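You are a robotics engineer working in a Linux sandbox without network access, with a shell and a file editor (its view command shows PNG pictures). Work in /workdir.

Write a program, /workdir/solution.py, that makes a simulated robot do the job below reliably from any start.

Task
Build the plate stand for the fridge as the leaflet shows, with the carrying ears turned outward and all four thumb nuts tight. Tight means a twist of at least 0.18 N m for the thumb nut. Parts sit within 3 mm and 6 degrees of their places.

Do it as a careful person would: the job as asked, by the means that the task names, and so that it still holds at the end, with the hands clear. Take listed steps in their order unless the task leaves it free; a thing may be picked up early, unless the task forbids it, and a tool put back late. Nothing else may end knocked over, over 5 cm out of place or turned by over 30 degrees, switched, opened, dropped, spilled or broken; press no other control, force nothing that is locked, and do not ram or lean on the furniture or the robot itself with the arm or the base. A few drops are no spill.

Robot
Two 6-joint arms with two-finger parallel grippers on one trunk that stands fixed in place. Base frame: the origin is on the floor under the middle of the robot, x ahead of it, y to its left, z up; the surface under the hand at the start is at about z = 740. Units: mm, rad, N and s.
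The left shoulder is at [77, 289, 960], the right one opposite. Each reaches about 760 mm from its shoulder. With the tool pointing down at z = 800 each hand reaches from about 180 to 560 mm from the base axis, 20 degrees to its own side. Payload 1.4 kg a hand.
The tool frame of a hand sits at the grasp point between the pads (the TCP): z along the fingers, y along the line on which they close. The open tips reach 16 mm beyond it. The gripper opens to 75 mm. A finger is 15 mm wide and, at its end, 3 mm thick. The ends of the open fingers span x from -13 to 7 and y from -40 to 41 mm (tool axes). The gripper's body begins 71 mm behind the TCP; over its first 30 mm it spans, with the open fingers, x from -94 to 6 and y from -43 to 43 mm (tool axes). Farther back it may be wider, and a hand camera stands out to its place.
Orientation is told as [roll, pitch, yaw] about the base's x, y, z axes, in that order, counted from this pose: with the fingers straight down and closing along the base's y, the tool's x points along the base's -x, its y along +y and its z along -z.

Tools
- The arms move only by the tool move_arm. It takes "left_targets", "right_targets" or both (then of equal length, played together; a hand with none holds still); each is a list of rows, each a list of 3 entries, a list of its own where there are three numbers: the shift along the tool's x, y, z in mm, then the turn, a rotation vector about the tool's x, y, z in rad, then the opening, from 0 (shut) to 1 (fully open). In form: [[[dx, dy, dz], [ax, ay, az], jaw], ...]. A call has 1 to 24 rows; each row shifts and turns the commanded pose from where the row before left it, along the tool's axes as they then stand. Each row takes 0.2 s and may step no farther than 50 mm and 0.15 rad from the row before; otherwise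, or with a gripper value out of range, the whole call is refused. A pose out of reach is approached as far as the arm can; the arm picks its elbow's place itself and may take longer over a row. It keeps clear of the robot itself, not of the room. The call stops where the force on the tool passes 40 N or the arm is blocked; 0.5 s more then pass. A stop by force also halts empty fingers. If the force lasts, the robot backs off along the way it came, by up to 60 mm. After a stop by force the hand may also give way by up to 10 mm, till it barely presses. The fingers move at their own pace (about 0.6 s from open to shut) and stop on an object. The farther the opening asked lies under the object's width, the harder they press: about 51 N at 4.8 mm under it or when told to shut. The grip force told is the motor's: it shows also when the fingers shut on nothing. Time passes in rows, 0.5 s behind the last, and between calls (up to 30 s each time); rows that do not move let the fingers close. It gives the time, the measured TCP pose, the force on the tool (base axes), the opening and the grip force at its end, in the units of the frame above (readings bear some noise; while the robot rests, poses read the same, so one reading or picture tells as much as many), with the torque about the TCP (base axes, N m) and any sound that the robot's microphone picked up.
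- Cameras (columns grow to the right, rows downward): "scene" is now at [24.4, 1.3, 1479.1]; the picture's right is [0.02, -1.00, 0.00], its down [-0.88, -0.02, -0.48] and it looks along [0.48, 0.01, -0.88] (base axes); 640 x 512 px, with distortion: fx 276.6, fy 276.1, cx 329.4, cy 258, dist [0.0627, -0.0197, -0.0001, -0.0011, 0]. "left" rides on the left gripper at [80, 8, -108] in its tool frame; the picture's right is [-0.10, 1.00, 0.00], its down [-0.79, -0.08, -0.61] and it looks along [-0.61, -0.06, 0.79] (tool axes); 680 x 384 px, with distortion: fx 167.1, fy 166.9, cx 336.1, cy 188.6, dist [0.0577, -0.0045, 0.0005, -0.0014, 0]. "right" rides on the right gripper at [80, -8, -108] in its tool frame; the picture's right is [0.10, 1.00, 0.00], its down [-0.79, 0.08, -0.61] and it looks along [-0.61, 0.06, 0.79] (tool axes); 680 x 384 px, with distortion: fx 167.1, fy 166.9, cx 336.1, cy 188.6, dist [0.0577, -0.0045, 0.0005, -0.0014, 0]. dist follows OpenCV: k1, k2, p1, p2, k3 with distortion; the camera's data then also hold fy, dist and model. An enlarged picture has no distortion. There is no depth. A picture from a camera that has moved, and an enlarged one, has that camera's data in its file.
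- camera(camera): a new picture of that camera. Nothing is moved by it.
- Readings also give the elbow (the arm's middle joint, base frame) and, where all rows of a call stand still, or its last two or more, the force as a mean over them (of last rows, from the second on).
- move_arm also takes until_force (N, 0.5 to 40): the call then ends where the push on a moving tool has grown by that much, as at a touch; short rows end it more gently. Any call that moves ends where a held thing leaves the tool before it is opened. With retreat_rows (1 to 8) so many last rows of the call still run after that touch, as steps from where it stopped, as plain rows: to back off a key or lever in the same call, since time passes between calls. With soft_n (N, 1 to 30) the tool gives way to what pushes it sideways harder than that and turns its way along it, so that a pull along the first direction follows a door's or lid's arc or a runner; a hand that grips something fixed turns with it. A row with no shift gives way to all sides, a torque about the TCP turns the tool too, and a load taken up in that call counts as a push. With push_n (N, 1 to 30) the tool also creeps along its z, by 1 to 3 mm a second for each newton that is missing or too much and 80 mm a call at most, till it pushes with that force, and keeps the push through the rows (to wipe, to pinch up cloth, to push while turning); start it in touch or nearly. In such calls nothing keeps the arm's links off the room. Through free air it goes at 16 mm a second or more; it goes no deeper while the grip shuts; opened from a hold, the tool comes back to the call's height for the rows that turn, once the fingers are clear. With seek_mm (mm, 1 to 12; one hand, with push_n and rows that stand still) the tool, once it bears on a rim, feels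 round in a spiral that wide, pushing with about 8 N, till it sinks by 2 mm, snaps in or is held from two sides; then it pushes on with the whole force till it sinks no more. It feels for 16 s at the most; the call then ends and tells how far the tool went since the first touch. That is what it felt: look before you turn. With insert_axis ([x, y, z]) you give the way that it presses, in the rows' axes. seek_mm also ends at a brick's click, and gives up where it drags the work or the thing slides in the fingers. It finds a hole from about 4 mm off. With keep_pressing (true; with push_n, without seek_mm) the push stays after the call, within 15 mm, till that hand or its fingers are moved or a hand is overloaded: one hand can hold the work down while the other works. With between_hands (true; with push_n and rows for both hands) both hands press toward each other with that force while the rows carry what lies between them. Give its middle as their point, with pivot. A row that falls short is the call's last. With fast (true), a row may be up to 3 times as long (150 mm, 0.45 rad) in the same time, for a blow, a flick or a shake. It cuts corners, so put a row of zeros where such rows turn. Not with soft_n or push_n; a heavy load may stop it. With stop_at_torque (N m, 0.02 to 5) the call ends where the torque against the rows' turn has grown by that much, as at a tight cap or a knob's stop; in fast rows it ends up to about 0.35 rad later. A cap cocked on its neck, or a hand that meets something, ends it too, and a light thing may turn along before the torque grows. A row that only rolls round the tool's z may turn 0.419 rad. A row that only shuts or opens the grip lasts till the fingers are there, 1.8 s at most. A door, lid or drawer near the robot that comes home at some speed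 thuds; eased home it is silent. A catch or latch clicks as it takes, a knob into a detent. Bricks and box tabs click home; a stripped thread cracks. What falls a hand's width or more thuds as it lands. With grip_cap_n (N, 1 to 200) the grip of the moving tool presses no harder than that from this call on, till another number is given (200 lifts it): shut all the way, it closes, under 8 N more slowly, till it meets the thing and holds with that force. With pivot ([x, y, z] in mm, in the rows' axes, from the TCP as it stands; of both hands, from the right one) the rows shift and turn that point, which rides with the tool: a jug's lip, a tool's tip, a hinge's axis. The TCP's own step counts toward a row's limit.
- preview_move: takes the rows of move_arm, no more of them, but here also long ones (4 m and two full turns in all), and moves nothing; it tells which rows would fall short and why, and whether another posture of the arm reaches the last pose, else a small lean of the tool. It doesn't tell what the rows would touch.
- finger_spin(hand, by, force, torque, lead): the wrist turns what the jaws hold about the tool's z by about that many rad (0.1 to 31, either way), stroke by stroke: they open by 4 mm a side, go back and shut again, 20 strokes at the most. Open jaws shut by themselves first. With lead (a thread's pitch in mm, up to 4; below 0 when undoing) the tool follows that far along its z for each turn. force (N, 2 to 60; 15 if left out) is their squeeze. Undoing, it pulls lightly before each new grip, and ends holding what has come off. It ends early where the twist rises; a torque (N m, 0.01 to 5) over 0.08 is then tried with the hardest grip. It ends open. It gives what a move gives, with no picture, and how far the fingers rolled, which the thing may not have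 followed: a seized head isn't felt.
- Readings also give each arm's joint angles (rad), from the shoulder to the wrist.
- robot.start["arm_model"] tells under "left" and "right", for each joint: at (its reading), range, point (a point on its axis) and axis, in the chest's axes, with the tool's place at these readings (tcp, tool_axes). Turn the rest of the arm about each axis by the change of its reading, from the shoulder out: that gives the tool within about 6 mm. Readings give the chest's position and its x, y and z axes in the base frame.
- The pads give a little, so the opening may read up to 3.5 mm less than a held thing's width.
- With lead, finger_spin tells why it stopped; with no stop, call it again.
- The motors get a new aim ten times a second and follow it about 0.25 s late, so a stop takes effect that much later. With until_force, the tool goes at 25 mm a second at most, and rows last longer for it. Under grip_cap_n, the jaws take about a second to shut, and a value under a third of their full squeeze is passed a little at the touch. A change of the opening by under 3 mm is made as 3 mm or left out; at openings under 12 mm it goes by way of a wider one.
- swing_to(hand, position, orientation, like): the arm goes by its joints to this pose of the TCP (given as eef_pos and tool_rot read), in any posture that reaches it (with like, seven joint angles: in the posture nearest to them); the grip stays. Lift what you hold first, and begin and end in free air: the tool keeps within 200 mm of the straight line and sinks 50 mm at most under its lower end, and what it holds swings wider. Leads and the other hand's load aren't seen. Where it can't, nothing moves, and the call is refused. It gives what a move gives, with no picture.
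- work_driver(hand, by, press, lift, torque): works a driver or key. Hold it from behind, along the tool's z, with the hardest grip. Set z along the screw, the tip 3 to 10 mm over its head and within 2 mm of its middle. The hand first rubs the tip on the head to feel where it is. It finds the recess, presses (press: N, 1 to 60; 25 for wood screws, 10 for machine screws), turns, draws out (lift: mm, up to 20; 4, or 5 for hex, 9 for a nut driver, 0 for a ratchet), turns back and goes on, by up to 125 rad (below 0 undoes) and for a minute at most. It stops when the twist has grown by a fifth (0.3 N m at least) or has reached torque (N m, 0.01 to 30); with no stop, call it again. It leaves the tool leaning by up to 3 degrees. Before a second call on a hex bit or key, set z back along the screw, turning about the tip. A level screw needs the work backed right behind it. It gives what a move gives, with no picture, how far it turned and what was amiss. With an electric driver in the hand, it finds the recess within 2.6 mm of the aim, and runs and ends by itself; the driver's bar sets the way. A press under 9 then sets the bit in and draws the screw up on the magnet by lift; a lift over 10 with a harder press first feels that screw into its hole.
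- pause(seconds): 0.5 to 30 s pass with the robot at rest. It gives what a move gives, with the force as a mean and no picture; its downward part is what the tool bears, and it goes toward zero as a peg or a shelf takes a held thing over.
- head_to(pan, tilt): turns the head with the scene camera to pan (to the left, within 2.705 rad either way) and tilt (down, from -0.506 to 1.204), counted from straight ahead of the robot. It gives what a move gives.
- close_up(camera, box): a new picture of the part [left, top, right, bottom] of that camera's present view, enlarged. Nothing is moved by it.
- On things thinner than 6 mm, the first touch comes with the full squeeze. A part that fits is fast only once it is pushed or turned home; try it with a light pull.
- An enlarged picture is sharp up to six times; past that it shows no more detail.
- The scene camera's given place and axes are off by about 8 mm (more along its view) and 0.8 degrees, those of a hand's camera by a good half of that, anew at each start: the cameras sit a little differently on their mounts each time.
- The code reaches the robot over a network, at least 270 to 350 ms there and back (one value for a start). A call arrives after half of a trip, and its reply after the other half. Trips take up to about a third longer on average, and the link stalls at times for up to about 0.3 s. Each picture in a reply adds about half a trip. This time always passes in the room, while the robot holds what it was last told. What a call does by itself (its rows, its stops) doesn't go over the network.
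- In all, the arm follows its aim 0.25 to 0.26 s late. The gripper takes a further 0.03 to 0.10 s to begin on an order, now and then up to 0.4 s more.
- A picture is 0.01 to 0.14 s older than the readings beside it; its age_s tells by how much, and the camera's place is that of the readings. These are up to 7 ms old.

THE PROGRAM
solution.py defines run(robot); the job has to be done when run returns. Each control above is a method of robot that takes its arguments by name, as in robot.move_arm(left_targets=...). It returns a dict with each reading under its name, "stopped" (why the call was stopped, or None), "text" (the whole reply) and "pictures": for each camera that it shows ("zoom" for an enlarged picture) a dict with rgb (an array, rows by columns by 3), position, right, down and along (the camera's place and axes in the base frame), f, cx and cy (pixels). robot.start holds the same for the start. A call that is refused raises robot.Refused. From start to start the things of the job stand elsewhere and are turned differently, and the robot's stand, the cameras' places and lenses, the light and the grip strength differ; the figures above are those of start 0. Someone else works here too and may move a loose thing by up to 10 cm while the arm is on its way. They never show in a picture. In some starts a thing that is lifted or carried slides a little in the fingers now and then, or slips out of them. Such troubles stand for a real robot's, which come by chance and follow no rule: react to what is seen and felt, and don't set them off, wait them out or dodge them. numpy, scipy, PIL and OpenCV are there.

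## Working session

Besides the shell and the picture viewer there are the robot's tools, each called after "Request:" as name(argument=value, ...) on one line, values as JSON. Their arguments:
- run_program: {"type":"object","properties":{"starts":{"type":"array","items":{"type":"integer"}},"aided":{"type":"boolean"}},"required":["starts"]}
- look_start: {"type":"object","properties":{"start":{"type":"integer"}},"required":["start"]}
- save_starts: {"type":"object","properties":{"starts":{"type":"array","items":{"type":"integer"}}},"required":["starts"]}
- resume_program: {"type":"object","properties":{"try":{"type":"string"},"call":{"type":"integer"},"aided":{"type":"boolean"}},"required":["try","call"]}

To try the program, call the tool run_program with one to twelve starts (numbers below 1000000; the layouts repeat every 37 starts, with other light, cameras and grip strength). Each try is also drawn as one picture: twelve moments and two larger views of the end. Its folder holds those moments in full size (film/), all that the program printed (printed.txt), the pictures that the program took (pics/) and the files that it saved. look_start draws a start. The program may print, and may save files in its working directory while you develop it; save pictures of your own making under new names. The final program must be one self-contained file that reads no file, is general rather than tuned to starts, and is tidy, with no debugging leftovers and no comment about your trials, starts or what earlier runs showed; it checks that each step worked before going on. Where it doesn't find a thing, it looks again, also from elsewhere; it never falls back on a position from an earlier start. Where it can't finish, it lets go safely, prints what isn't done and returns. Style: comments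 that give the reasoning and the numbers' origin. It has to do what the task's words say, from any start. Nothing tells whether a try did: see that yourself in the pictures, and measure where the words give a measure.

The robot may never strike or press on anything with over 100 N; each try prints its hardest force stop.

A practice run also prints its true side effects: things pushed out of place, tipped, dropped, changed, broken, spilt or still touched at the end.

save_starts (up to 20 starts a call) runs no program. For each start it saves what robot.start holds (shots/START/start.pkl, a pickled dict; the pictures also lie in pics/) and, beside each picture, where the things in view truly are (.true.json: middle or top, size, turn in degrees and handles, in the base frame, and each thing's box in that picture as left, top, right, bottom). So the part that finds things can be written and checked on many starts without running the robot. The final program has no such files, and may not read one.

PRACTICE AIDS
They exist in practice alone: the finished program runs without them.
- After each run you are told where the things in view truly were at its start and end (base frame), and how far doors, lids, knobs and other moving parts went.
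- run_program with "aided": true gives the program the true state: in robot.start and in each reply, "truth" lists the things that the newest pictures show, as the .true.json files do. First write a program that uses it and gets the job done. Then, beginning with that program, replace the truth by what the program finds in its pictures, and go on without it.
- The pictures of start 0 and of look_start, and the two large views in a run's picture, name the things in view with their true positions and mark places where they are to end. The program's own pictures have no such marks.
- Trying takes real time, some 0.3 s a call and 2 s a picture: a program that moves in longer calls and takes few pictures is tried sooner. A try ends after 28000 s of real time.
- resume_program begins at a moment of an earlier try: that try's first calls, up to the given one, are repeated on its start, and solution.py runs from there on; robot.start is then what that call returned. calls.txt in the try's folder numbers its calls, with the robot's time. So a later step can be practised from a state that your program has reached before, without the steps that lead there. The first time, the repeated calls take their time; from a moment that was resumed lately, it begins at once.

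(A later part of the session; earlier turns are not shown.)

```bash
cd /workdir; ls; wc -l p/*.py; cat build.sh; cat devrun.py
```

```text
__pycache__
build.sh
bundle.py
data.py
dev.py
devrun.py
kin.py
mont.py
p
pics
runs
shots
solution.py
src
start0
sv.sh
t_bar.py
t_base.py
t_base2.py
t_base3.py
t_cal.py
t_cal2.py
t_chart.py
t_col.py
t_col2.py
t_dims.py
t_err.py
t_fing.py
t_fing2.py
t_flow.py
t_fr.py
t_grip.py
t_load.py
t_maps.py
t_nutcol.py
t_plan.py
t_stand.py
t_survey.py
tab.py
tmp
  136 p/10_geometry.py
  231 p/20_shapes.py
  260 p/30_vision.py
  207 p/40_survey.py
  107 p/50_calibration.py
  221 p/60_arms.py
  404 p/70_planning.py
  406 p/80_job.py
 1972 total
#!/bin/sh
cd /workdir; cat p/[1-9]*.py "$@" > ${OUT:-solution.py}


# ======================= development wrapper
import os, pickle, time, traceback, glob
np.set_printoptions(precision=2, suppress=True, linewidth=200)
LOG = open("log.txt", "a", buffering=1)
os.makedirs("ov", exist_ok=True); os.makedirs("st", exist_ok=True)
DEV = dict(calls=0, pics=0, view=None, t=0, truth=[], depth=0, fits=[])
def log(*a): print(f"[{DEV['calls']} t{DEV['t']:.0f}]" + " " * DEV["depth"], *a, file=LOG)
class Spy:
    def __init__(s, r): s.r = r; s.start = r.start; s.Refused = r.Refused
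    def __getattr__(s, n):
        def f(**k):
            DEV["calls"] += 1
            try: r = getattr(s.r, n)(**k)
            except s.Refused as e: log("REFUSED", n, e); raise
            DEV["t"] = r.get("time", DEV["t"])
            if r.get("truth"): DEV["truth"] = r["truth"]
            if n == "close_up": DEV["pics"] += 1
            if r.get("stopped") or n in ("finger_spin",) or "sound" in r or "seek_mm" in k: log("TEXT", n, re.sub(r"(left|right)_(joint|elbow|tool_rot).*\n|chest.*\n|head pan.*", "", r["text"]).replace("\n", " | ")[:900])
            return r
        return f
_vi = View.__init__
def _view_init(s, *a, **k): _vi(s, *a, **k); DEV["view"] = s; DEV["fits"] = []
View.__init__ = _view_init
_vf = View.fit
def _view_fit(s, *a, **k): f = _vf(s, *a, **k); DEV["fits"].append(f.good); return f
View.fit = _view_fit
def overlay(name, things, others=()):
    v = DEV["view"]; im = v.rgb[..., ::-1].copy()
    for t in things:
        for u in v.outline([t], [o for o in [*things, *others] if o is not t], gap=4)[1]: cv2.circle(im, tuple(np.round(u).astype(int)), 0, (0, 0, 255), -1)
    cv2.imwrite(f"ov/{DEV['calls']:04d}_{name}.jpg", im, [1, 92])
TN = {"base": "plate stand base", "ring": "plate ring", "bar": "plate bar", "ear": "carrying ear"}
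def vs_truth(kind, X):
    c = put(X, (0, 0, 96)) if kind is STAND else kind.centre(X)
    T = [t for t in DEV["truth"] if t["name"] == TN.get(kind.name, kind.name)]
    if not T: return ""
    t = min(T, key=lambda t: norm(c - t["centre"]))
    return f"err {c - t['centre']} tilt {t.get('tilt')} dyaw {(np.degrees(yaw_of(X)) - t['yaw'] + 45) % 90 - 45:.1f}"
def wrap(cls, name, after=None, before=None):
    f = getattr(cls, name)
    def g(s, *a, **k):
        if before: before(s, *a, **k)
        DEV["depth"] += 1
        try: r = f(s, *a, **k)
        except Trouble as e:
            if not hasattr(e, "told"):
                e.told = 1; log("TROUBLE in", name, e, np.array(DEV["fits"][-6:]))
                if name.startswith("see"): overlay("bad_" + name, [])
            raise
        finally: DEV["depth"] -= 1
        if after:
            try: after(s, r, *a, **k)
            except Exception: log("devfail", traceback.format_exc())
        return r
    setattr(cls, name, g)
def x6(T): x = untwist(T); return np.r_[x[:3], np.degrees(x[3:])]
def force(arm): return np.array(arm.rig.state[arm.side + "_contact_force"])
def a_stand(s, r, arm, view=None):
    log("stand", arm.side, np.array(DEV["fits"][-3:]), "local", x6(inv(s.cal.stand()) @ r), vs_truth(STAND, r))
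    overlay("stand", [(b, r @ Y) for b, Y in s.group] + s.in_hand(arm))
    if arm.part:
        X = inv(r) @ arm.pose @ inv(arm.hold); h = put(X, arm.part.kind.holes)
        rods = np.array(RODS + [(0, 0)]); log("  holes off", np.array([p[:2] - rods[norm(rods - p[:2], axis=1).argmin()] for p in h]).ravel(), "z", h[:, 2], "tilt %.1f" % np.degrees(min(tilt_of(X), np.pi - tilt_of(X))), vs_truth(arm.part.kind, r @ X))
wrap(Job, "see_stand", a_stand)
def a_hold(s, r, arm):
    log("hold", arm.side, "%.1f" % arm.opening, np.array(DEV["fits"]), "vs grip", x6(inv(arm.grip.held) @ arm.hold), vs_truth(arm.part.kind, arm.pose @ inv(arm.hold))); overlay("hold", s.in_hand(arm))
wrap(Job, "see_hold", a_hold)
def b_part(s, arm, part): DEV["was"] = part.centre
def a_part(s, r, arm, part):
    log("part", part.kind.name, part.centre, "moved", part.centre - DEV["was"], "tilt %.0f" % np.degrees(tilt_of(part.X)), "%.2f" % max(DEV["fits"][-4:]), vs_truth(part.kind, part.X)); overlay("part", s.loose())
wrap(Job, "see_part", a_part, b_part)
def a_survey(s, r, *a):
    log("survey", s.cal.stand()[:2, 3], "%.0f" % np.degrees(yaw_of(s.cal.stand())), vs_truth(STAND, s.cal.stand()), [(p.kind.name[:2], *map(int, p.centre), int(np.degrees(tilt_of(p.X))), round(p.good, 2)) for p in s.parts]); overlay("survey", s.stand_things() + s.loose())
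wrap(Job, "survey", a_survey)
def a_settle(s, r, arm, T, mm, tries=4): log("settle", mm, x6(inv(T) @ arm.pose), "moves", DEV["calls"] - DEV["c0"], "F", force(arm))
wrap(Rig, "settle", a_settle, lambda *a, **k: DEV.update(c0=DEV["calls"]))
wrap(Job, "straight", lambda s, r, arm, T, *a, **k: log("straight", T[:3, 3], "off", (arm.pose - T)[:3, 3], "%.1f deg" % np.degrees(angle_between(T, arm.pose)), "F", force(arm)))
wrap(Job, "travel", lambda s, r, arm, T, *a, **k: log("travel", arm.side, T[:3, 3], "off", (arm.pose - T)[:3, 3]))
wrap(Job, "calibrate", lambda s, r, arm: log("cal", arm.side, (s.cal.x[Calibration.ARM[arm.side]:][:18].reshape(3, 6) * [1, 1, 1, 57, 57, 57]).ravel()))
for n in ("carry_stand", "seat", "put_down", "set_aside", "screw", "let_go", "recover", "hunt", "hand_over"):
    if hasattr(Job, n): wrap(Job, n, None, lambda s, *a, n=n, **k: log(n.upper()))
wrap(Job, "pick", lambda s, r, arm, *a: log("picked pitch %.0f" % np.degrees(tilt_of(arm.hold @ DOWN))), lambda s, arm, part, *a: log("PICK", arm.side, part.kind.name, part.centre))
KINDS = {k.name: k for k in [STAND, *KIT]}
class P(pickle.Pickler):
    def persistent_id(s, o):
        if isinstance(o, Kind): return o.name
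        if isinstance(o, Spy): return "robot"
        if isinstance(o, type) and o.__name__ in globals() and o.__module__ == Job.__module__: return "class " + o.__name__
def save_state(s, *a, **k):
    log("STATE saved; cpu %.0f" % time.process_time()); P(open(f"st/{DEV['calls']}.pkl", "wb")).dump(s)
wrap(Job, "advance", None, save_state)
RESUME = None
def run(robot):
    spy = Spy(robot)
    try:
        if RESUME:
            class U(pickle.Unpickler):
                def persistent_load(s, i): return spy if i == "robot" else globals()[i[6:]] if i.startswith("class ") else KINDS[i]
            job = U(open(RESUME, "rb")).load(); DEV["calls"] = int(os.path.basename(RESUME)[:-4]); job.assemble()
        else:
            Job(spy).build()
    except Exception:
        log(traceback.format_exc()); print(traceback.format_exc()[-600:])
    log("END cpu %.0f" % time.process_time(), DEV["pics"], "pics")
```

```bash
cd /workdir; cat p/10_geometry.py p/20_shapes.py
```

```text
"""Builds the plate stand: ring, short sleeves, bars, long sleeves, bars, ears, thumb nuts.

Parts are found by fitting their outlines in the pictures. A small planner picks arm and grip
for each of them, with a stop to change the grip where no single one will do. Just over its
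place, the part and the stand are measured in the same hand picture, so that the arm's own
errors drop out. Units are mm, rad and N; a pose is a 4 x 4 matrix.
"""
import itertools
import re

import cv2
import numpy as np
from scipy.sparse.csgraph import dijkstra
from scipy.spatial import ConvexHull, cKDTree
from scipy.spatial.transform import Rotation

# ---------------------------------------------------------------------------------- geometry

TABLE = 740.0
SIDES = {"left": 1.0, "right": -1.0}
UP = np.array([0.0, 0.0, 1.0])
DOWN = np.diag([-1.0, 1.0, -1.0, 1.0])  # the tool with its fingers straight down
norm = np.linalg.norm


def unit(v):
    return np.asarray(v, float) / norm(v, axis=-1, keepdims=True)


def shift(x=0.0, y=0.0, z=0.0):
    T = np.eye(4)
    T[:3, 3] = x, y, z
    return T


def turn(axis, angle):
    """Turn about coordinate axis 0, 1 or 2; an array of angles gives an array of poses."""
    angle = np.asarray(angle, float)
    T = np.tile(np.eye(4), angle.shape + (1, 1))
    i, j = (axis + 1) % 3, (axis + 2) % 3
    T[..., i, i] = T[..., j, j] = np.cos(angle)
    T[..., j, i] = np.sin(angle)
    T[..., i, j] = -np.sin(angle)
    return T


def inv(T):
    out = T.copy()
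    out[..., :3, :3] = np.swapaxes(T[..., :3, :3], -1, -2)
    out[..., :3, 3] = -(out[..., :3, :3] @ T[..., :3, 3:])[..., 0]
    return out


def put(T, points):
    """Points (n, 3) moved by one pose or by each of an array of poses."""
    moved = np.asarray(points, float) @ np.swapaxes(T[..., :3, :3], -1, -2)
    return moved + (T[..., None, :3, 3] if moved.ndim > 1 else T[:3, 3])


def twist(x):
    """Pose from a shift x[:3] and a rotation vector x[3:]."""
    T = shift(*x[:3])
    T[:3, :3] = cv2.Rodrigues(np.array(x[3:], float))[0]
    return T


def untwist(T):
    return np.r_[T[:3, 3], Rotation.from_matrix(T[:3, :3]).as_rotvec()]


def angle_between(A, B):
    return norm(untwist(inv(A) @ B)[3:])


def tilt_of(T):
    return np.arccos(np.clip(T[2, 2], -1, 1))


def yaw_of(T):
    return np.arctan2(T[1, 0], T[0, 0])


def around(count):
    return np.arange(count) * 2 * np.pi / count


# -------------------------------------------------------------------------------- kinematics
# Link lengths and joint ranges are those of robot.start["arm_model"], in closed form.

LOW = np.array([-2.583, -1.536, 0.035, -1.536, 0.035, -2.059])
HIGH = np.array([3.019, 2.059, 3.054, 1.536, 3.107, 2.059])
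UPPER_ARM, FOREARM, WRIST_LINK = 264.0, np.hypot(245, 60), 74.05
STRAIGHT = np.arctan2(60, 245)  # the elbow's reading when the arm is stretched
TCP = np.array([44.0, 0.0, 166.3])  # from the wrist point, in tool axes
FLANGE = turn(1, np.pi / 2) @ shift(*TCP)


def links(sign, q):
    """Frames of the elbow, the wrist's pitch joint, the wrist point and the tool."""
    q = np.moveaxis(q, -1, 0)
    shoulder = shift(60, 300 * sign, 960) @ turn(2, -sign * q[0]) @ shift(20) @ turn(1, q[1])
    elbow = shoulder @ shift(z=UPPER_ARM) @ turn(1, q[2] - np.pi / 2)
    pitch = elbow @ shift(245, 0, 60) @ turn(1, q[3])
    wrist = pitch @ shift(WRIST_LINK)
    tool = wrist @ turn(2, sign * (q[4] - np.pi / 2)) @ turn(0, -sign * q[5]) @ FLANGE
    return elbow, pitch, wrist, tool


def forward(sign, q):
    return links(sign, q)[3]


def inverse(sign, T):
    """Joint angles (elbow up) for one tool pose or an array of them; NaN where out of reach."""
    w = T[..., :3, 3] - T[..., :3, :3] @ TCP - [60, 300 * sign, 960]
    azimuth = np.arctan2(w[..., 1], w[..., 0])
    L = turn(2, -azimuth) @ T
    lean = np.arcsin(np.clip(L[..., 1, 2], -1, 1))
    pitch = np.arctan2(-L[..., 2, 2], L[..., 0, 2])
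    M = turn(2, -lean) @ turn(1, -pitch) @ L
    x = np.hypot(w[..., 0], w[..., 1]) - 20 - WRIST_LINK * np.cos(pitch)
    h = w[..., 2] + WRIST_LINK * np.sin(pitch)
    c = (x * x + h * h - UPPER_ARM ** 2 - FOREARM ** 2) / (2 * UPPER_ARM * FOREARM)
    bend = np.arccos(np.where(abs(c) < 1, c, np.nan))
    lift = np.arctan2(x, h) - np.arctan2(FOREARM * np.sin(bend), UPPER_ARM + FOREARM * np.cos(bend))
    elbow = bend + STRAIGHT
    return np.stack([-sign * azimuth, lift, elbow, pitch - lift - elbow + np.pi / 2,
                     np.pi / 2 + sign * lean, -sign * np.arctan2(M[..., 2, 1], M[..., 1, 1])], -1)


def slack(q):
    """How far a posture keeps from the joints' ends and from a stretched elbow (rad)."""
    ends = np.minimum(q - LOW, HIGH - q).min(-1)
    return np.nan_to_num(np.minimum(ends, (q[..., 2] - STRAIGHT - 0.25) / 2), nan=-1)


# ------------------------------------------------------------------------------------ shapes
# A body is a list of boxes and tubes. Each tells its edges as seen from an eye (points,
# tangents), what it hides, spots where its colour shows, and a core of balls for collisions.

def circle(centre, radius, step):
    a = around(max(10, int(2 * np.pi * radius / step)))
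    out = np.column_stack([np.cos(a), np.sin(a), 0 * a])
    return np.add(centre, radius * out), np.cross(UP, out), out


def spread(lo, hi, step):
    """The middles of pieces about one step long from lo to hi."""
    n = max(1, int((hi - lo) / step))
    return lo + (np.arange(n) + 0.5) * (hi - lo) / n


class Hull:
    """The convex solid round some corners."""

    def __init__(self, corners):
        self.corners = np.array(corners, float)
        self.planes = np.unique(ConvexHull(self.corners).equations.round(6), axis=0)

    def hides(self, eye, points, grow):
        rate = (points - eye) @ self.planes[:, :3].T
        t = (grow - self.planes @ np.r_[eye, 1]) / np.where(abs(rate) < 1e-9, 1e-9, rate)
        return np.where(rate <= -1e-9, t, 0).max(1).clip(0) < np.where(rate > -1e-9, t, 1).min(1).clip(None, 1)


class Box(Hull):
    def __init__(self, lo, hi, colour="", holes=()):
        super().__init__(list(itertools.product(*zip(lo, hi))))
        self.lo, self.hi, self.colour, self.holes = np.array(lo, float), np.array(hi, float), colour, holes
        self.ball = r = (self.hi - self.lo).min() / 2
        rows = [np.linspace(a + r, b - r, 1 + int(np.ceil((b - a - 2 * r) / max(2 * r, 9)))) for a, b in zip(lo, hi)]
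        self.core = np.array(list(itertools.product(*rows)))
        self.spots = np.array(list(itertools.product(*[spread(a, b, 13) for a, b in zip(lo, hi)])))

    def edges(self, eye, step):
        for a in range(3):
            b, c = (a + 1) % 3, (a + 2) % 3
            along = spread(self.lo[a], self.hi[a], step)
            for (vb, sb), (vc, sc) in itertools.product(*[((self.lo[k], -1), (self.hi[k], 1)) for k in (b, c)]):
                if (eye[b] - vb) * sb > 0 or (eye[c] - vc) * sc > 0:
                    points = np.empty((len(along), 3))
                    points[:, a], points[:, b], points[:, c] = along, vb, vc
                    yield points, np.tile(np.eye(3)[a], (len(along), 1))
        for x, y, r in self.holes:
            yield circle((x, y, self.hi[2] if eye[2] > self.hi[2] else self.lo[2]), r, step / 2)[:2]


class Tube:
    """Upright round thing. `rims` names the ends (-1 foot, 1 top) that show as an edge."""

    def __init__(self, z0, z1, radius, bore=0.0, colour="", at=(0, 0), rims=(-1, 1)):
        self.at, self.z0, self.z1, self.radius, self.bore = np.array(at, float), z0, z1, radius, bore
        self.colour, self.rims = colour, rims
        self.corners = np.vstack([circle((*at, z), radius, radius / 3)[0] for z in (z0, z1)])
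        if radius < 10:
            self.ball = radius
            ends = min(radius / 2, (z1 - z0) / 2)
            heights = np.linspace(z0 + ends, z1 - ends, 1 + int((z1 - z0) / max(radius, 7)))
            self.core = np.array([(*at, z) for z in heights])
        else:
            self.ball = min(radius - bore, z1 - z0) / 2
            heights = np.unique([z0 + self.ball, z1 - self.ball])
            self.core = np.vstack([circle((*at, z), radius - self.ball, 9)[0] for z in heights])
        self.spots = self.core

    def edges(self, eye, step):
        away = eye[:2] - self.at
        if norm(away) > self.radius:
            z = spread(self.z0, self.z1, step)
            for a in np.arctan2(away[1], away[0]) + np.arccos(self.radius / norm(away)) * np.array([1, -1]):
                side = self.at + self.radius * np.array([np.cos(a), np.sin(a)])
                yield np.column_stack([np.tile(side, (len(z), 1)), z]), np.tile(UP, (len(z), 1))
        for end in self.rims:
            z = self.z1 if end > 0 else self.z0
            points, tangents, out = circle((*self.at, z), self.radius, min(step, self.radius / 3))
            facing = (eye[2] - z) * end > 0
            seen = facing | (((eye - points) * out).sum(1) > 0)
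            yield points[seen], tangents[seen]
            if self.bore and facing:
                yield circle((*self.at, z), self.bore, min(step, self.bore / 3))[:2]

    def hides(self, eye, points, grow):
        ray, e = points - eye, eye[:2] - self.at
        a, b = (ray[:, :2] ** 2).sum(1) + 1e-12, ray[:, :2] @ e

        def inside(r):
            w = np.sqrt(np.maximum(b * b - a * (e @ e - r * r), 0))
            return (-b - w) / a, (-b + w) / a

        dz = np.where(abs(ray[:, 2]) < 1e-9, 1e-9, ray[:, 2])
        ta, tb = (self.z0 - grow - eye[2]) / dz, (self.z1 + grow - eye[2]) / dz
        t0, t1 = inside(self.radius + grow)
        t0, t1 = np.maximum(t0, np.minimum(ta, tb)).clip(0), np.minimum(t1, np.maximum(ta, tb)).clip(None, 1)
        if self.radius < 50 or not self.bore:
            return t0 < t1
        u0, u1 = inside(self.bore - grow)
        return (t0 < t1) & ~((u0 <= t0) & (u1 >= t1))


def balls(body, X):
    """The core of a body at pose X as rows of x, y, z, radius."""
    return np.vstack([np.column_stack([put(X, s.core), np.full(len(s.core), s.ball)]) for s in body])


# The hand in tool axes. Tip and body sizes are given with the robot; the fingers' flare and
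# the camera on its stalk were measured in pictures of the hand. A finger's y counts from its
# inner face.
TIP = 16.0
FINGER = [Hull([(x, y, z) for z, back, thick in rows for x in (back, 7) for y in (0, thick)])
          for rows in (((TIP, -7, 3), (-10, -22, 9)), ((-10, -22, 9), (-35, -52, 20)),
                       ((-35, -52, 20), (-52, -94, 29), (-62, -94, 29)))]
PALM = [Box((-94, -43, -105), (6, 43, -62)), Box((-75, -31, -150), (-13, 31, -105)),
        Box((-13, -16, -126), (76, 16, -112)), Box((71, -22, -135), (104, 22, -102))]
PLATE = Box((-300, -420, 860), (157, 420, 893))  # the robot's mounting plate, in the base frame
MIRROR = np.diag([1.0, -1.0, 1.0, 1.0])


def hand_at(T, opening):
    """The hand as a list of (body, pose)."""
    return [(PALM[:2], T), (FINGER, T @ shift(y=opening / 2)), (FINGER, T @ MIRROR @ shift(y=opening / 2))]


# ------------------------------------------------------------------------------------- parts
# All sizes were measured in enlarged pictures. A part's origin is the middle of its underside
# as it sits in the stand; the stand's is on the table under the middle of the board.

class Grip:
    """A way to hold a part: the tool's pose in the part's frame, and the width that is held.

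    The pads' middle, 7 mm short of the tips, comes to `point`. `pitch` tips the tool about the
    closing line (above 0: the camera goes down), `lean` about the part's x; the jaws take the
    lean out again as they shut, so `held` is the tool's pose from then on. Only a `final` grip
    can put the part in its place.
    """

    def __init__(self, point, width, pitch=0, lean=0, flip=False, cost=0.0, final=True):
        self.pose, self.held = (shift(*point) @ turn(2, np.pi * flip) @ turn(0, np.radians(a))
                                @ turn(1, -np.radians(pitch)) @ DOWN @ shift(z=7 - TIP) for a in (lean, 0))
        self.width, self.final = width, final
        self.cost = cost + (pitch / 45) ** 2 + abs(lean) / 5

    def as_held(self, hold):
        """This grip as it has turned out."""
        grip = Grip((0, 0, 0), self.width, final=self.final)
        grip.pose = grip.held = hold
        return grip


class Kind:
    """A kind of part. `same` lists turns that change nothing, `rests` how it may lie."""

    def __init__(self, name, body, same, rests, grips, holes=((0, 0),)):
        self.name, self.body, self.same, self.rests, self.grips = name, body, np.array(same), rests, grips
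        self.holes = np.array([(x, y, 0.0) for x, y in holes])
        self.corners = np.vstack([s.corners for s in body])
        self.middle = (self.corners.min(0) + self.corners.max(0)) / 2
        self.size = norm(self.corners - self.middle, axis=1).max()
        self.round = len(self.same) > 2

    def centre(self, X):
        return put(X, self.middle)

    def bottom(self, X):
        return put(X, self.corners)[:, 2].min()

    def resting(self, R, xy, floor):
        """The pose with turn R that has its middle over xy and its lowest point on the floor."""
        return shift(*(xy[:2] - self.centre(R)[:2]), floor - self.bottom(R)) @ R


def tipped(axis, degrees, count):
    return list(turn(2, around(count)) @ turn(axis, np.radians(degrees)))


def sleeve(name, length, colour):
    over = shift(z=length) @ turn(1, np.pi)
    grips = [Grip((0, 0, z), 18, pitch, cost=cost) for z, cost in ((length - 15, 0), (length / 2, 0.5))
             for pitch in (-25, -12, 0, 15, 28, 40, 50, 60, 75, 90)]
    return Kind(name, [Tube(0, length, 9, 4.7, colour)], [*turn(2, around(24)), *(turn(2, around(24)) @ over)],
                [np.eye(4)] + tipped(1, 90, 24)[:12], grips)


ROD_X, ROD_Y, ROD_TOP, BOARD_TOP, BOSS_TOP = 120.0, 45.0, 192.0, 16.0, 21.2
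RODS = [(x * ROD_X, y * ROD_Y) for x in (1, -1) for y in (1, -1)]
HOLE = 4.8  # radius of the holes in bars and ears

STAND = Kind("base", [Box((-134.7, -74.5, 5), (134.7, 74.5, BOARD_TOP), "pine"),
                      Tube(BOARD_TOP, BOSS_TOP, 50.6, 0, "grey")]
             + [Tube(*size, at=rod, rims=rims) for rod in RODS
                for size, rims in (((BOARD_TOP, ROD_TOP - 1, 3.9), ()), ((ROD_TOP - 1, ROD_TOP, 3.3), (1,)))],
             turn(2, around(2)), tipped(0, 0, 72)[:36], [])
RING = Kind("ring", [Tube(0, 14, 60, 52, "green")], [*turn(2, around(24)), *(turn(2, around(24)) @ shift(z=14) @ turn(1, np.pi))],
            [np.eye(4)], [Grip((0, 56, 14), 8, pitch, flip=flip) for flip in (0, 1) for pitch in (0, 15)])
SHORT = sleeve("short sleeve", 58, "white")
LONG = sleeve("long sleeve", 78, "black")
BAR = Kind("bar", [Box((-135, -12, 0), (135, 12, 10), "wood", [(x, 0, HOLE) for x in (ROD_X, -ROD_X)]),
                   Box((-55, -7, 10), (55, 7, 11), "green")],
           turn(2, around(2)), tipped(0, 0, 60)[:30] + tipped(0, 180, 60)[:30] + tipped(0, 90, 60),
           [Grip((x, 0, 8.5), 24, pitch, lean, cost=abs(x) / 50, final=abs(x) < 60)
            for x in (0, 20, -20, 55, -55, 95, -95) for pitch in (-25, -12, 0, 12, 25, 42)
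            for lean in ((0, 7, -7, 14, -14) if abs(x) != 20 else (0,))],
           [(ROD_X, 0), (-ROD_X, 0)])
EAR = Kind("ear", [Box((-57, -12, 0), (57, 12, 4), "green", [(x, 0, HOLE) for x in (ROD_Y, -ROD_Y)]),
                   Box((-24, 12, 0), (24, 28.3, 4), "green"), Box((-24, 28.3, 0), (24, 32, 15.5), "green")],
           [np.eye(4)], tipped(0, 0, 36) + tipped(0, 164, 36),
           [Grip((x, y, 6), width, pitch, flip=flip, cost=cost) for flip in (0, 1) for pitch in (-20, 0, 15, 28, 40)
            for x, y, width, cost in ((0, 10, 44, 0), (12, 10, 44, 0.5), (-12, 10, 44, 0.5))],
           [(ROD_Y, 0), (-ROD_Y, 0)])
NUT = Kind("thumb nut", [Tube(6, 15, 13.1, 4.35, "steel"), Tube(0, 6, 7.5, 4.35, "steel", rims=(-1,))],
           turn(2, around(24)),
           [np.eye(4), turn(1, np.pi)] + [R for tilt, n in ((22, 8), (45, 12), (68, 16), (90, 16)) for R in tipped(1, tilt, n)],
           [Grip((0, 0, 10.5), 26.5, pitch, final=pitch == 0) for pitch in (-45, -30, -15, 0, 15, 30, 45, 58)])
KIT = {RING: 1, SHORT: 4, BAR: 4, LONG: 4, EAR: 2, NUT: 4}

# The leaflet's steps 2 to 8: the kind of part, and its places in the stand's frame. Each layer
# lies on the one before. An ear's lip is on its +y side, which has to point away from the middle.
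LOWER_BARS = BOARD_TOP + 58
UPPER_BARS = LOWER_BARS + 10 + 78
STEPS = [(RING, [shift(z=BOARD_TOP)]),
         (SHORT, [shift(*rod, BOARD_TOP) for rod in RODS]),
         (BAR, [shift(0, y, LOWER_BARS) for y in (ROD_Y, -ROD_Y)]),
         (LONG, [shift(*rod, LOWER_BARS + 10) for rod in RODS]),
         (BAR, [shift(0, y, UPPER_BARS) for y in (ROD_Y, -ROD_Y)]),
         (EAR, [shift(end * ROD_X, 0, UPPER_BARS + 10) @ turn(2, -end * np.pi / 2) for end in (1, -1)]),
         (NUT, [shift(*rod, UPPER_BARS + 14) for rod in RODS])]
```

```bash
cd /workdir; cat p/60_arms.py
```

```text
# -------------------------------------------------------------------------------------- arms

FULL = 75.0  # the gripper's widest opening


class Trouble(Exception):
    """A step didn't work. The job looks at the table again and goes on from what it sees."""


def read_pose(state, side):
    T = shift(*state[side + "_eef_pos"])
    T[:3, :3] = Rotation.from_euler("xyz", state[side + "_tool_rot"]).as_matrix() @ DOWN[:3, :3]
    return T


def eased(count):
    """Shares of a way for rows that start and end gently."""
    steps = np.r_[0.5, np.ones(max(0, int(np.ceil(count - 1.2)))), 0.5, 0.2]
    return np.cumsum(steps) / steps.sum()


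class Arm:
    """One arm. Its postures are true joint angles: the readings plus the calibration's offsets.

    Friction lets a joint follow only when its command leads by some 10 mrad. So each command is
    set ahead by that lag, which is learnt, per joint and direction, from where moves end.
    """

    FRICTION = np.array([0.0055, 0.012, 0.012, 0.012, 0.010, 0.010])
    FINE = np.array([0.0005, 0.0005, 0.0005, 0.001, 0.001, 0.001])  # 0.2 mm at the tool

    def __init__(self, rig, side):
        self.rig, self.side, self.sign = rig, side, SIDES[side]
        self.lags = np.array([-self.FRICTION, self.FRICTION])
        self.rising = np.zeros(6, bool)
        self.aim, self.in_step = self.read, False  # the command, and whether it is exactly known
        self.jaw = FULL
        self.part = self.grip = self.hold = None  # what it holds, by which Grip, and the tool's pose in it

    @property
    def read(self):
        # The pose is told more finely than the joints.
        q = np.delete(self.rig.state[self.side + "_joint angles"], 2)
        fine = inverse(self.sign, read_pose(self.rig.state, self.side))
        return fine if (abs(fine - q) < 0.005).all() else q

    @property
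    def offsets(self):
        return self.rig.cal.part(self.side, 1)

    @property
    def q(self):
        return self.read + self.offsets

    @property
    def pose(self):
        return self.rig.cal.tool(self.side, self.read)

    @property
    def opening(self):
        return self.rig.state[self.side + "_opening"]

    @property
    def load(self):
        """What it holds, as balls in the tool's frame."""
        return None if self.part is None else balls(self.part.kind.body, inv(self.hold))

    def solve(self, T):
        return inverse(self.sign, inv(self.rig.cal.foot(self.side)) @ T)

    def slack(self, q):
        return slack(q - self.offsets)

    def frames(self, q):
        foot = self.rig.cal.foot(self.side)
        return [foot @ frame for frame in links(self.sign, q)]

    def line(self, T, step=15.0):
        """Postures that take the tool straight to T, at most `step` mm a row."""
        here = self.pose
        way = untwist(inv(here) @ T)
        path = self.solve(np.array([here @ twist(s * way) for s in eased(max(norm(way[:3]), 200 * norm(way[3:])) / step)]))
        if np.isnan(path).any():
            raise Trouble(f"the {self.side} hand's way is out of reach")
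        return path

    def sweep(self, postures):
        """Rows through the postures by the joints, at most 40 mm or 0.13 rad each."""
        path = []
        for a, b in zip([self.q, *postures], postures):
            T = forward(self.sign, a + np.linspace(0, 1, 9)[:, None] * (b - a))
            steps = np.array([untwist(step) for step in inv(T[:-1]) @ T[1:]])
            count = 8 * max(norm(steps[:, :3], axis=1).max() / 40, norm(steps[:, 3:], axis=1).max() / 0.13)
            path.extend(a + eased(count)[:, None] * (b - a))

    def commands(self, path):
        """Commands for a path, each joint ahead by its lag; and which joints they move."""
        out, at, moved = [self.aim], self.read, np.zeros(6, bool)
        for q in path - self.offsets:
            moving = abs(q - at) > self.FINE
            self.rising = np.where(moving, q > at, self.rising)
            at, moved = np.where(moving, q, at), moved | moving
            out.append(np.where(moving, q + self.lags[self.rising.astype(int), range(6)], out[-1]).clip(LOW, HIGH))
        return np.array(out), moved

    def learn(self, moved, gain):
        index = self.rising.astype(int), range(6)
        usual = np.where(self.rising, 1, -1) * self.FRICTION
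        seen = np.clip(self.aim - self.read, usual - 0.015, usual + 0.015)
        self.lags[index] += gain * moved * (seen - self.lags[index])


class Rig:
    """The robot: its arms, its cameras and their calibration."""

    def __init__(self, robot):
        self.robot, self.state = robot, dict(robot.start)
        self.lenses = robot.start["pictures"]
        self.cal = Calibration({side: inv(read_pose(self.state, side)) @ frame_of(self.lenses[side]) for side in SIDES}, None)
        self.whites = {name: table_colour(picture["rgb"]) for name, picture in self.lenses.items()}
        self.arms = [Arm(self, side) for side in SIDES]

    def other(self, arm):
        return self.arms[arm is self.arms[0]]

    def call(self, tool, **arguments):
        reply = getattr(self.robot, tool)(**arguments)
        self.state.update(reply)
        return reply

    def get_in_step(self, arm):
        """Rows count from the last command. Where that isn't known, one absolute move sets it."""
        if not arm.in_step:
            aim = arm.read
            T = forward(arm.sign, aim)
            try:
                self.call("swing_to", hand=arm.side, position=T[:3, 3].tolist(), like=np.insert(aim, 2, 0).tolist(),
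                          orientation=Rotation.from_matrix((T @ DOWN)[:3, :3]).as_euler("xyz").tolist())
                arm.aim, arm.in_step = aim, True
            except self.robot.Refused:
                pass  # the lags make up for it till the next try

    def send(self, commands, **options):
        """Plays joint commands {arm: (n, 6)}, the present one first, as rows of move_arm."""
        # Long steps are cut up, alike for both arms, to keep under 50 mm and 0.15 rad a row.
        pieces = 1
        for arm, c in commands.items():
            T = forward(arm.sign, c)
            steps = np.array([untwist(step) for step in inv(T[:-1]) @ T[1:]])
            pieces = np.maximum(pieces, np.maximum(norm(steps[:, :3], axis=1) / 47, norm(steps[:, 3:], axis=1) / 0.145))
        marks = np.r_[0, np.concatenate([i + np.arange(1, n + 1) / n for i, n in enumerate(np.ceil(pieces))])]
        commands = {arm: np.column_stack([np.interp(marks, range(len(c)), j) for j in c.T]) for arm, c in commands.items()}
        for first in range(0, len(marks) - 1, 24):
            for arm, c in commands.items():
                T = forward(arm.sign, c[first:first + 25])
                options[arm.side + "_targets"] = [[x[:3].tolist(), x[3:].tolist(), arm.jaw / FULL]
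                                                  for x in map(untwist, inv(T[:-1]) @ T[1:])]
                arm.aim = c[first:first + 25][-1]
            stopped = self.call("move_arm", **options)["stopped"]
            if stopped:
                for arm in commands:
                    arm.aim, arm.in_step = arm.read, False
                raise Trouble(f"a move was stopped: {stopped}")

    def follow(self, paths, learn=0.0):
        """Moves arms along paths {arm: postures} of equal length; `learn` is for moves in free air."""
        plans = {arm: arm.commands(path) for arm, path in paths.items()}
        self.send({arm: np.vstack([c, c[-1]]) for arm, (c, _) in plans.items()})
        for arm, (_, moved) in plans.items():
            arm.learn(moved, learn)

    def settle(self, arm, T, mm, tries=4):
        """Brings the tool to T by its readings, to within so many mm at the ends of what it holds."""
        ends = np.array([(x, 0, z) for x, z in ((0, 0), (0, 30), (50, 0), (-50, 0))] if arm.part is None
                        else put(inv(arm.hold), arm.part.kind.holes))
        for _ in range(tries):
            if norm(put(T, ends) - put(arm.pose, ends), axis=1).max() < mm:
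                break
            self.follow({arm: arm.line(T)[-1:]}, learn=1.0)

    def set_jaws(self, openings):
        for arm, opening in openings.items():
            arm.jaw = float(np.clip(opening, 0, FULL))
        self.send({arm: np.array([arm.aim] * 2) for arm in openings})

    def overview(self):
        """The table in three enlarged pictures of the head camera: x from 145 to 800, y to 700 either way."""
        lens = self.lenses["scene"]
        tiles = []
        for middle in (-0.56, 0, 0.56):
            box = lens["f"] * np.array([middle - 0.42, -0.27, middle + 0.42, 0.402]) + [lens["cx"], lens["cy"]] * 2
            tiles.append(self.call("close_up", camera="scene", box=box.tolist())["pictures"]["zoom"])
        if self.cal.head is None:
            self.cal.head = frame_of(tiles[0])
        return mosaic(tiles)

    def scene_view(self, picture):
        hands = [thing for arm in self.arms for thing in hand_at(arm.pose, arm.opening)]
        return View(picture, self.cal.camera("scene"), self.whites["scene"], [([PLATE], np.eye(4)), *hands])

    def snap(self, arm, box):
        return self.call("close_up", camera=arm.side, box=[float(edge) for edge in box])["pictures"]["zoom"]

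    def hand_view(self, arm, picture):
        return View(picture, self.cal.camera(arm.side, arm.read), self.whites[arm.side], hand_at(arm.pose, arm.opening))

    def look(self, arm, points, narrowest=150):
        """An enlarged view, from a hand's camera, of as many of the points as it can show."""
        lens = self.lenses[arm.side]
        size = np.array(lens["rgb"].shape[1::-1])
        local = put(inv(self.cal.camera(arm.side, arm.read)), points)
        flat = (local[:, :2] / np.maximum(local[:, 2:], 10)).clip(-1.05, 1.05)
        half = max(narrowest / 2, ((np.ptp(flat, axis=0) * lens["f"] / 2 + 8) * size[0] / size).max()) * size / size[0]
        middle = (flat.min(0) + flat.max(0)) / 2
        middle = middle * (1 + lens["dist"][0] * middle @ middle) * lens["f"] + [lens["cx"], lens["cy"]]
        half = np.minimum(half, size / 2)
        middle = middle.clip(half, size - half)
        return self.hand_view(arm, self.snap(arm, [*(middle - half), *(middle + half)]))
```

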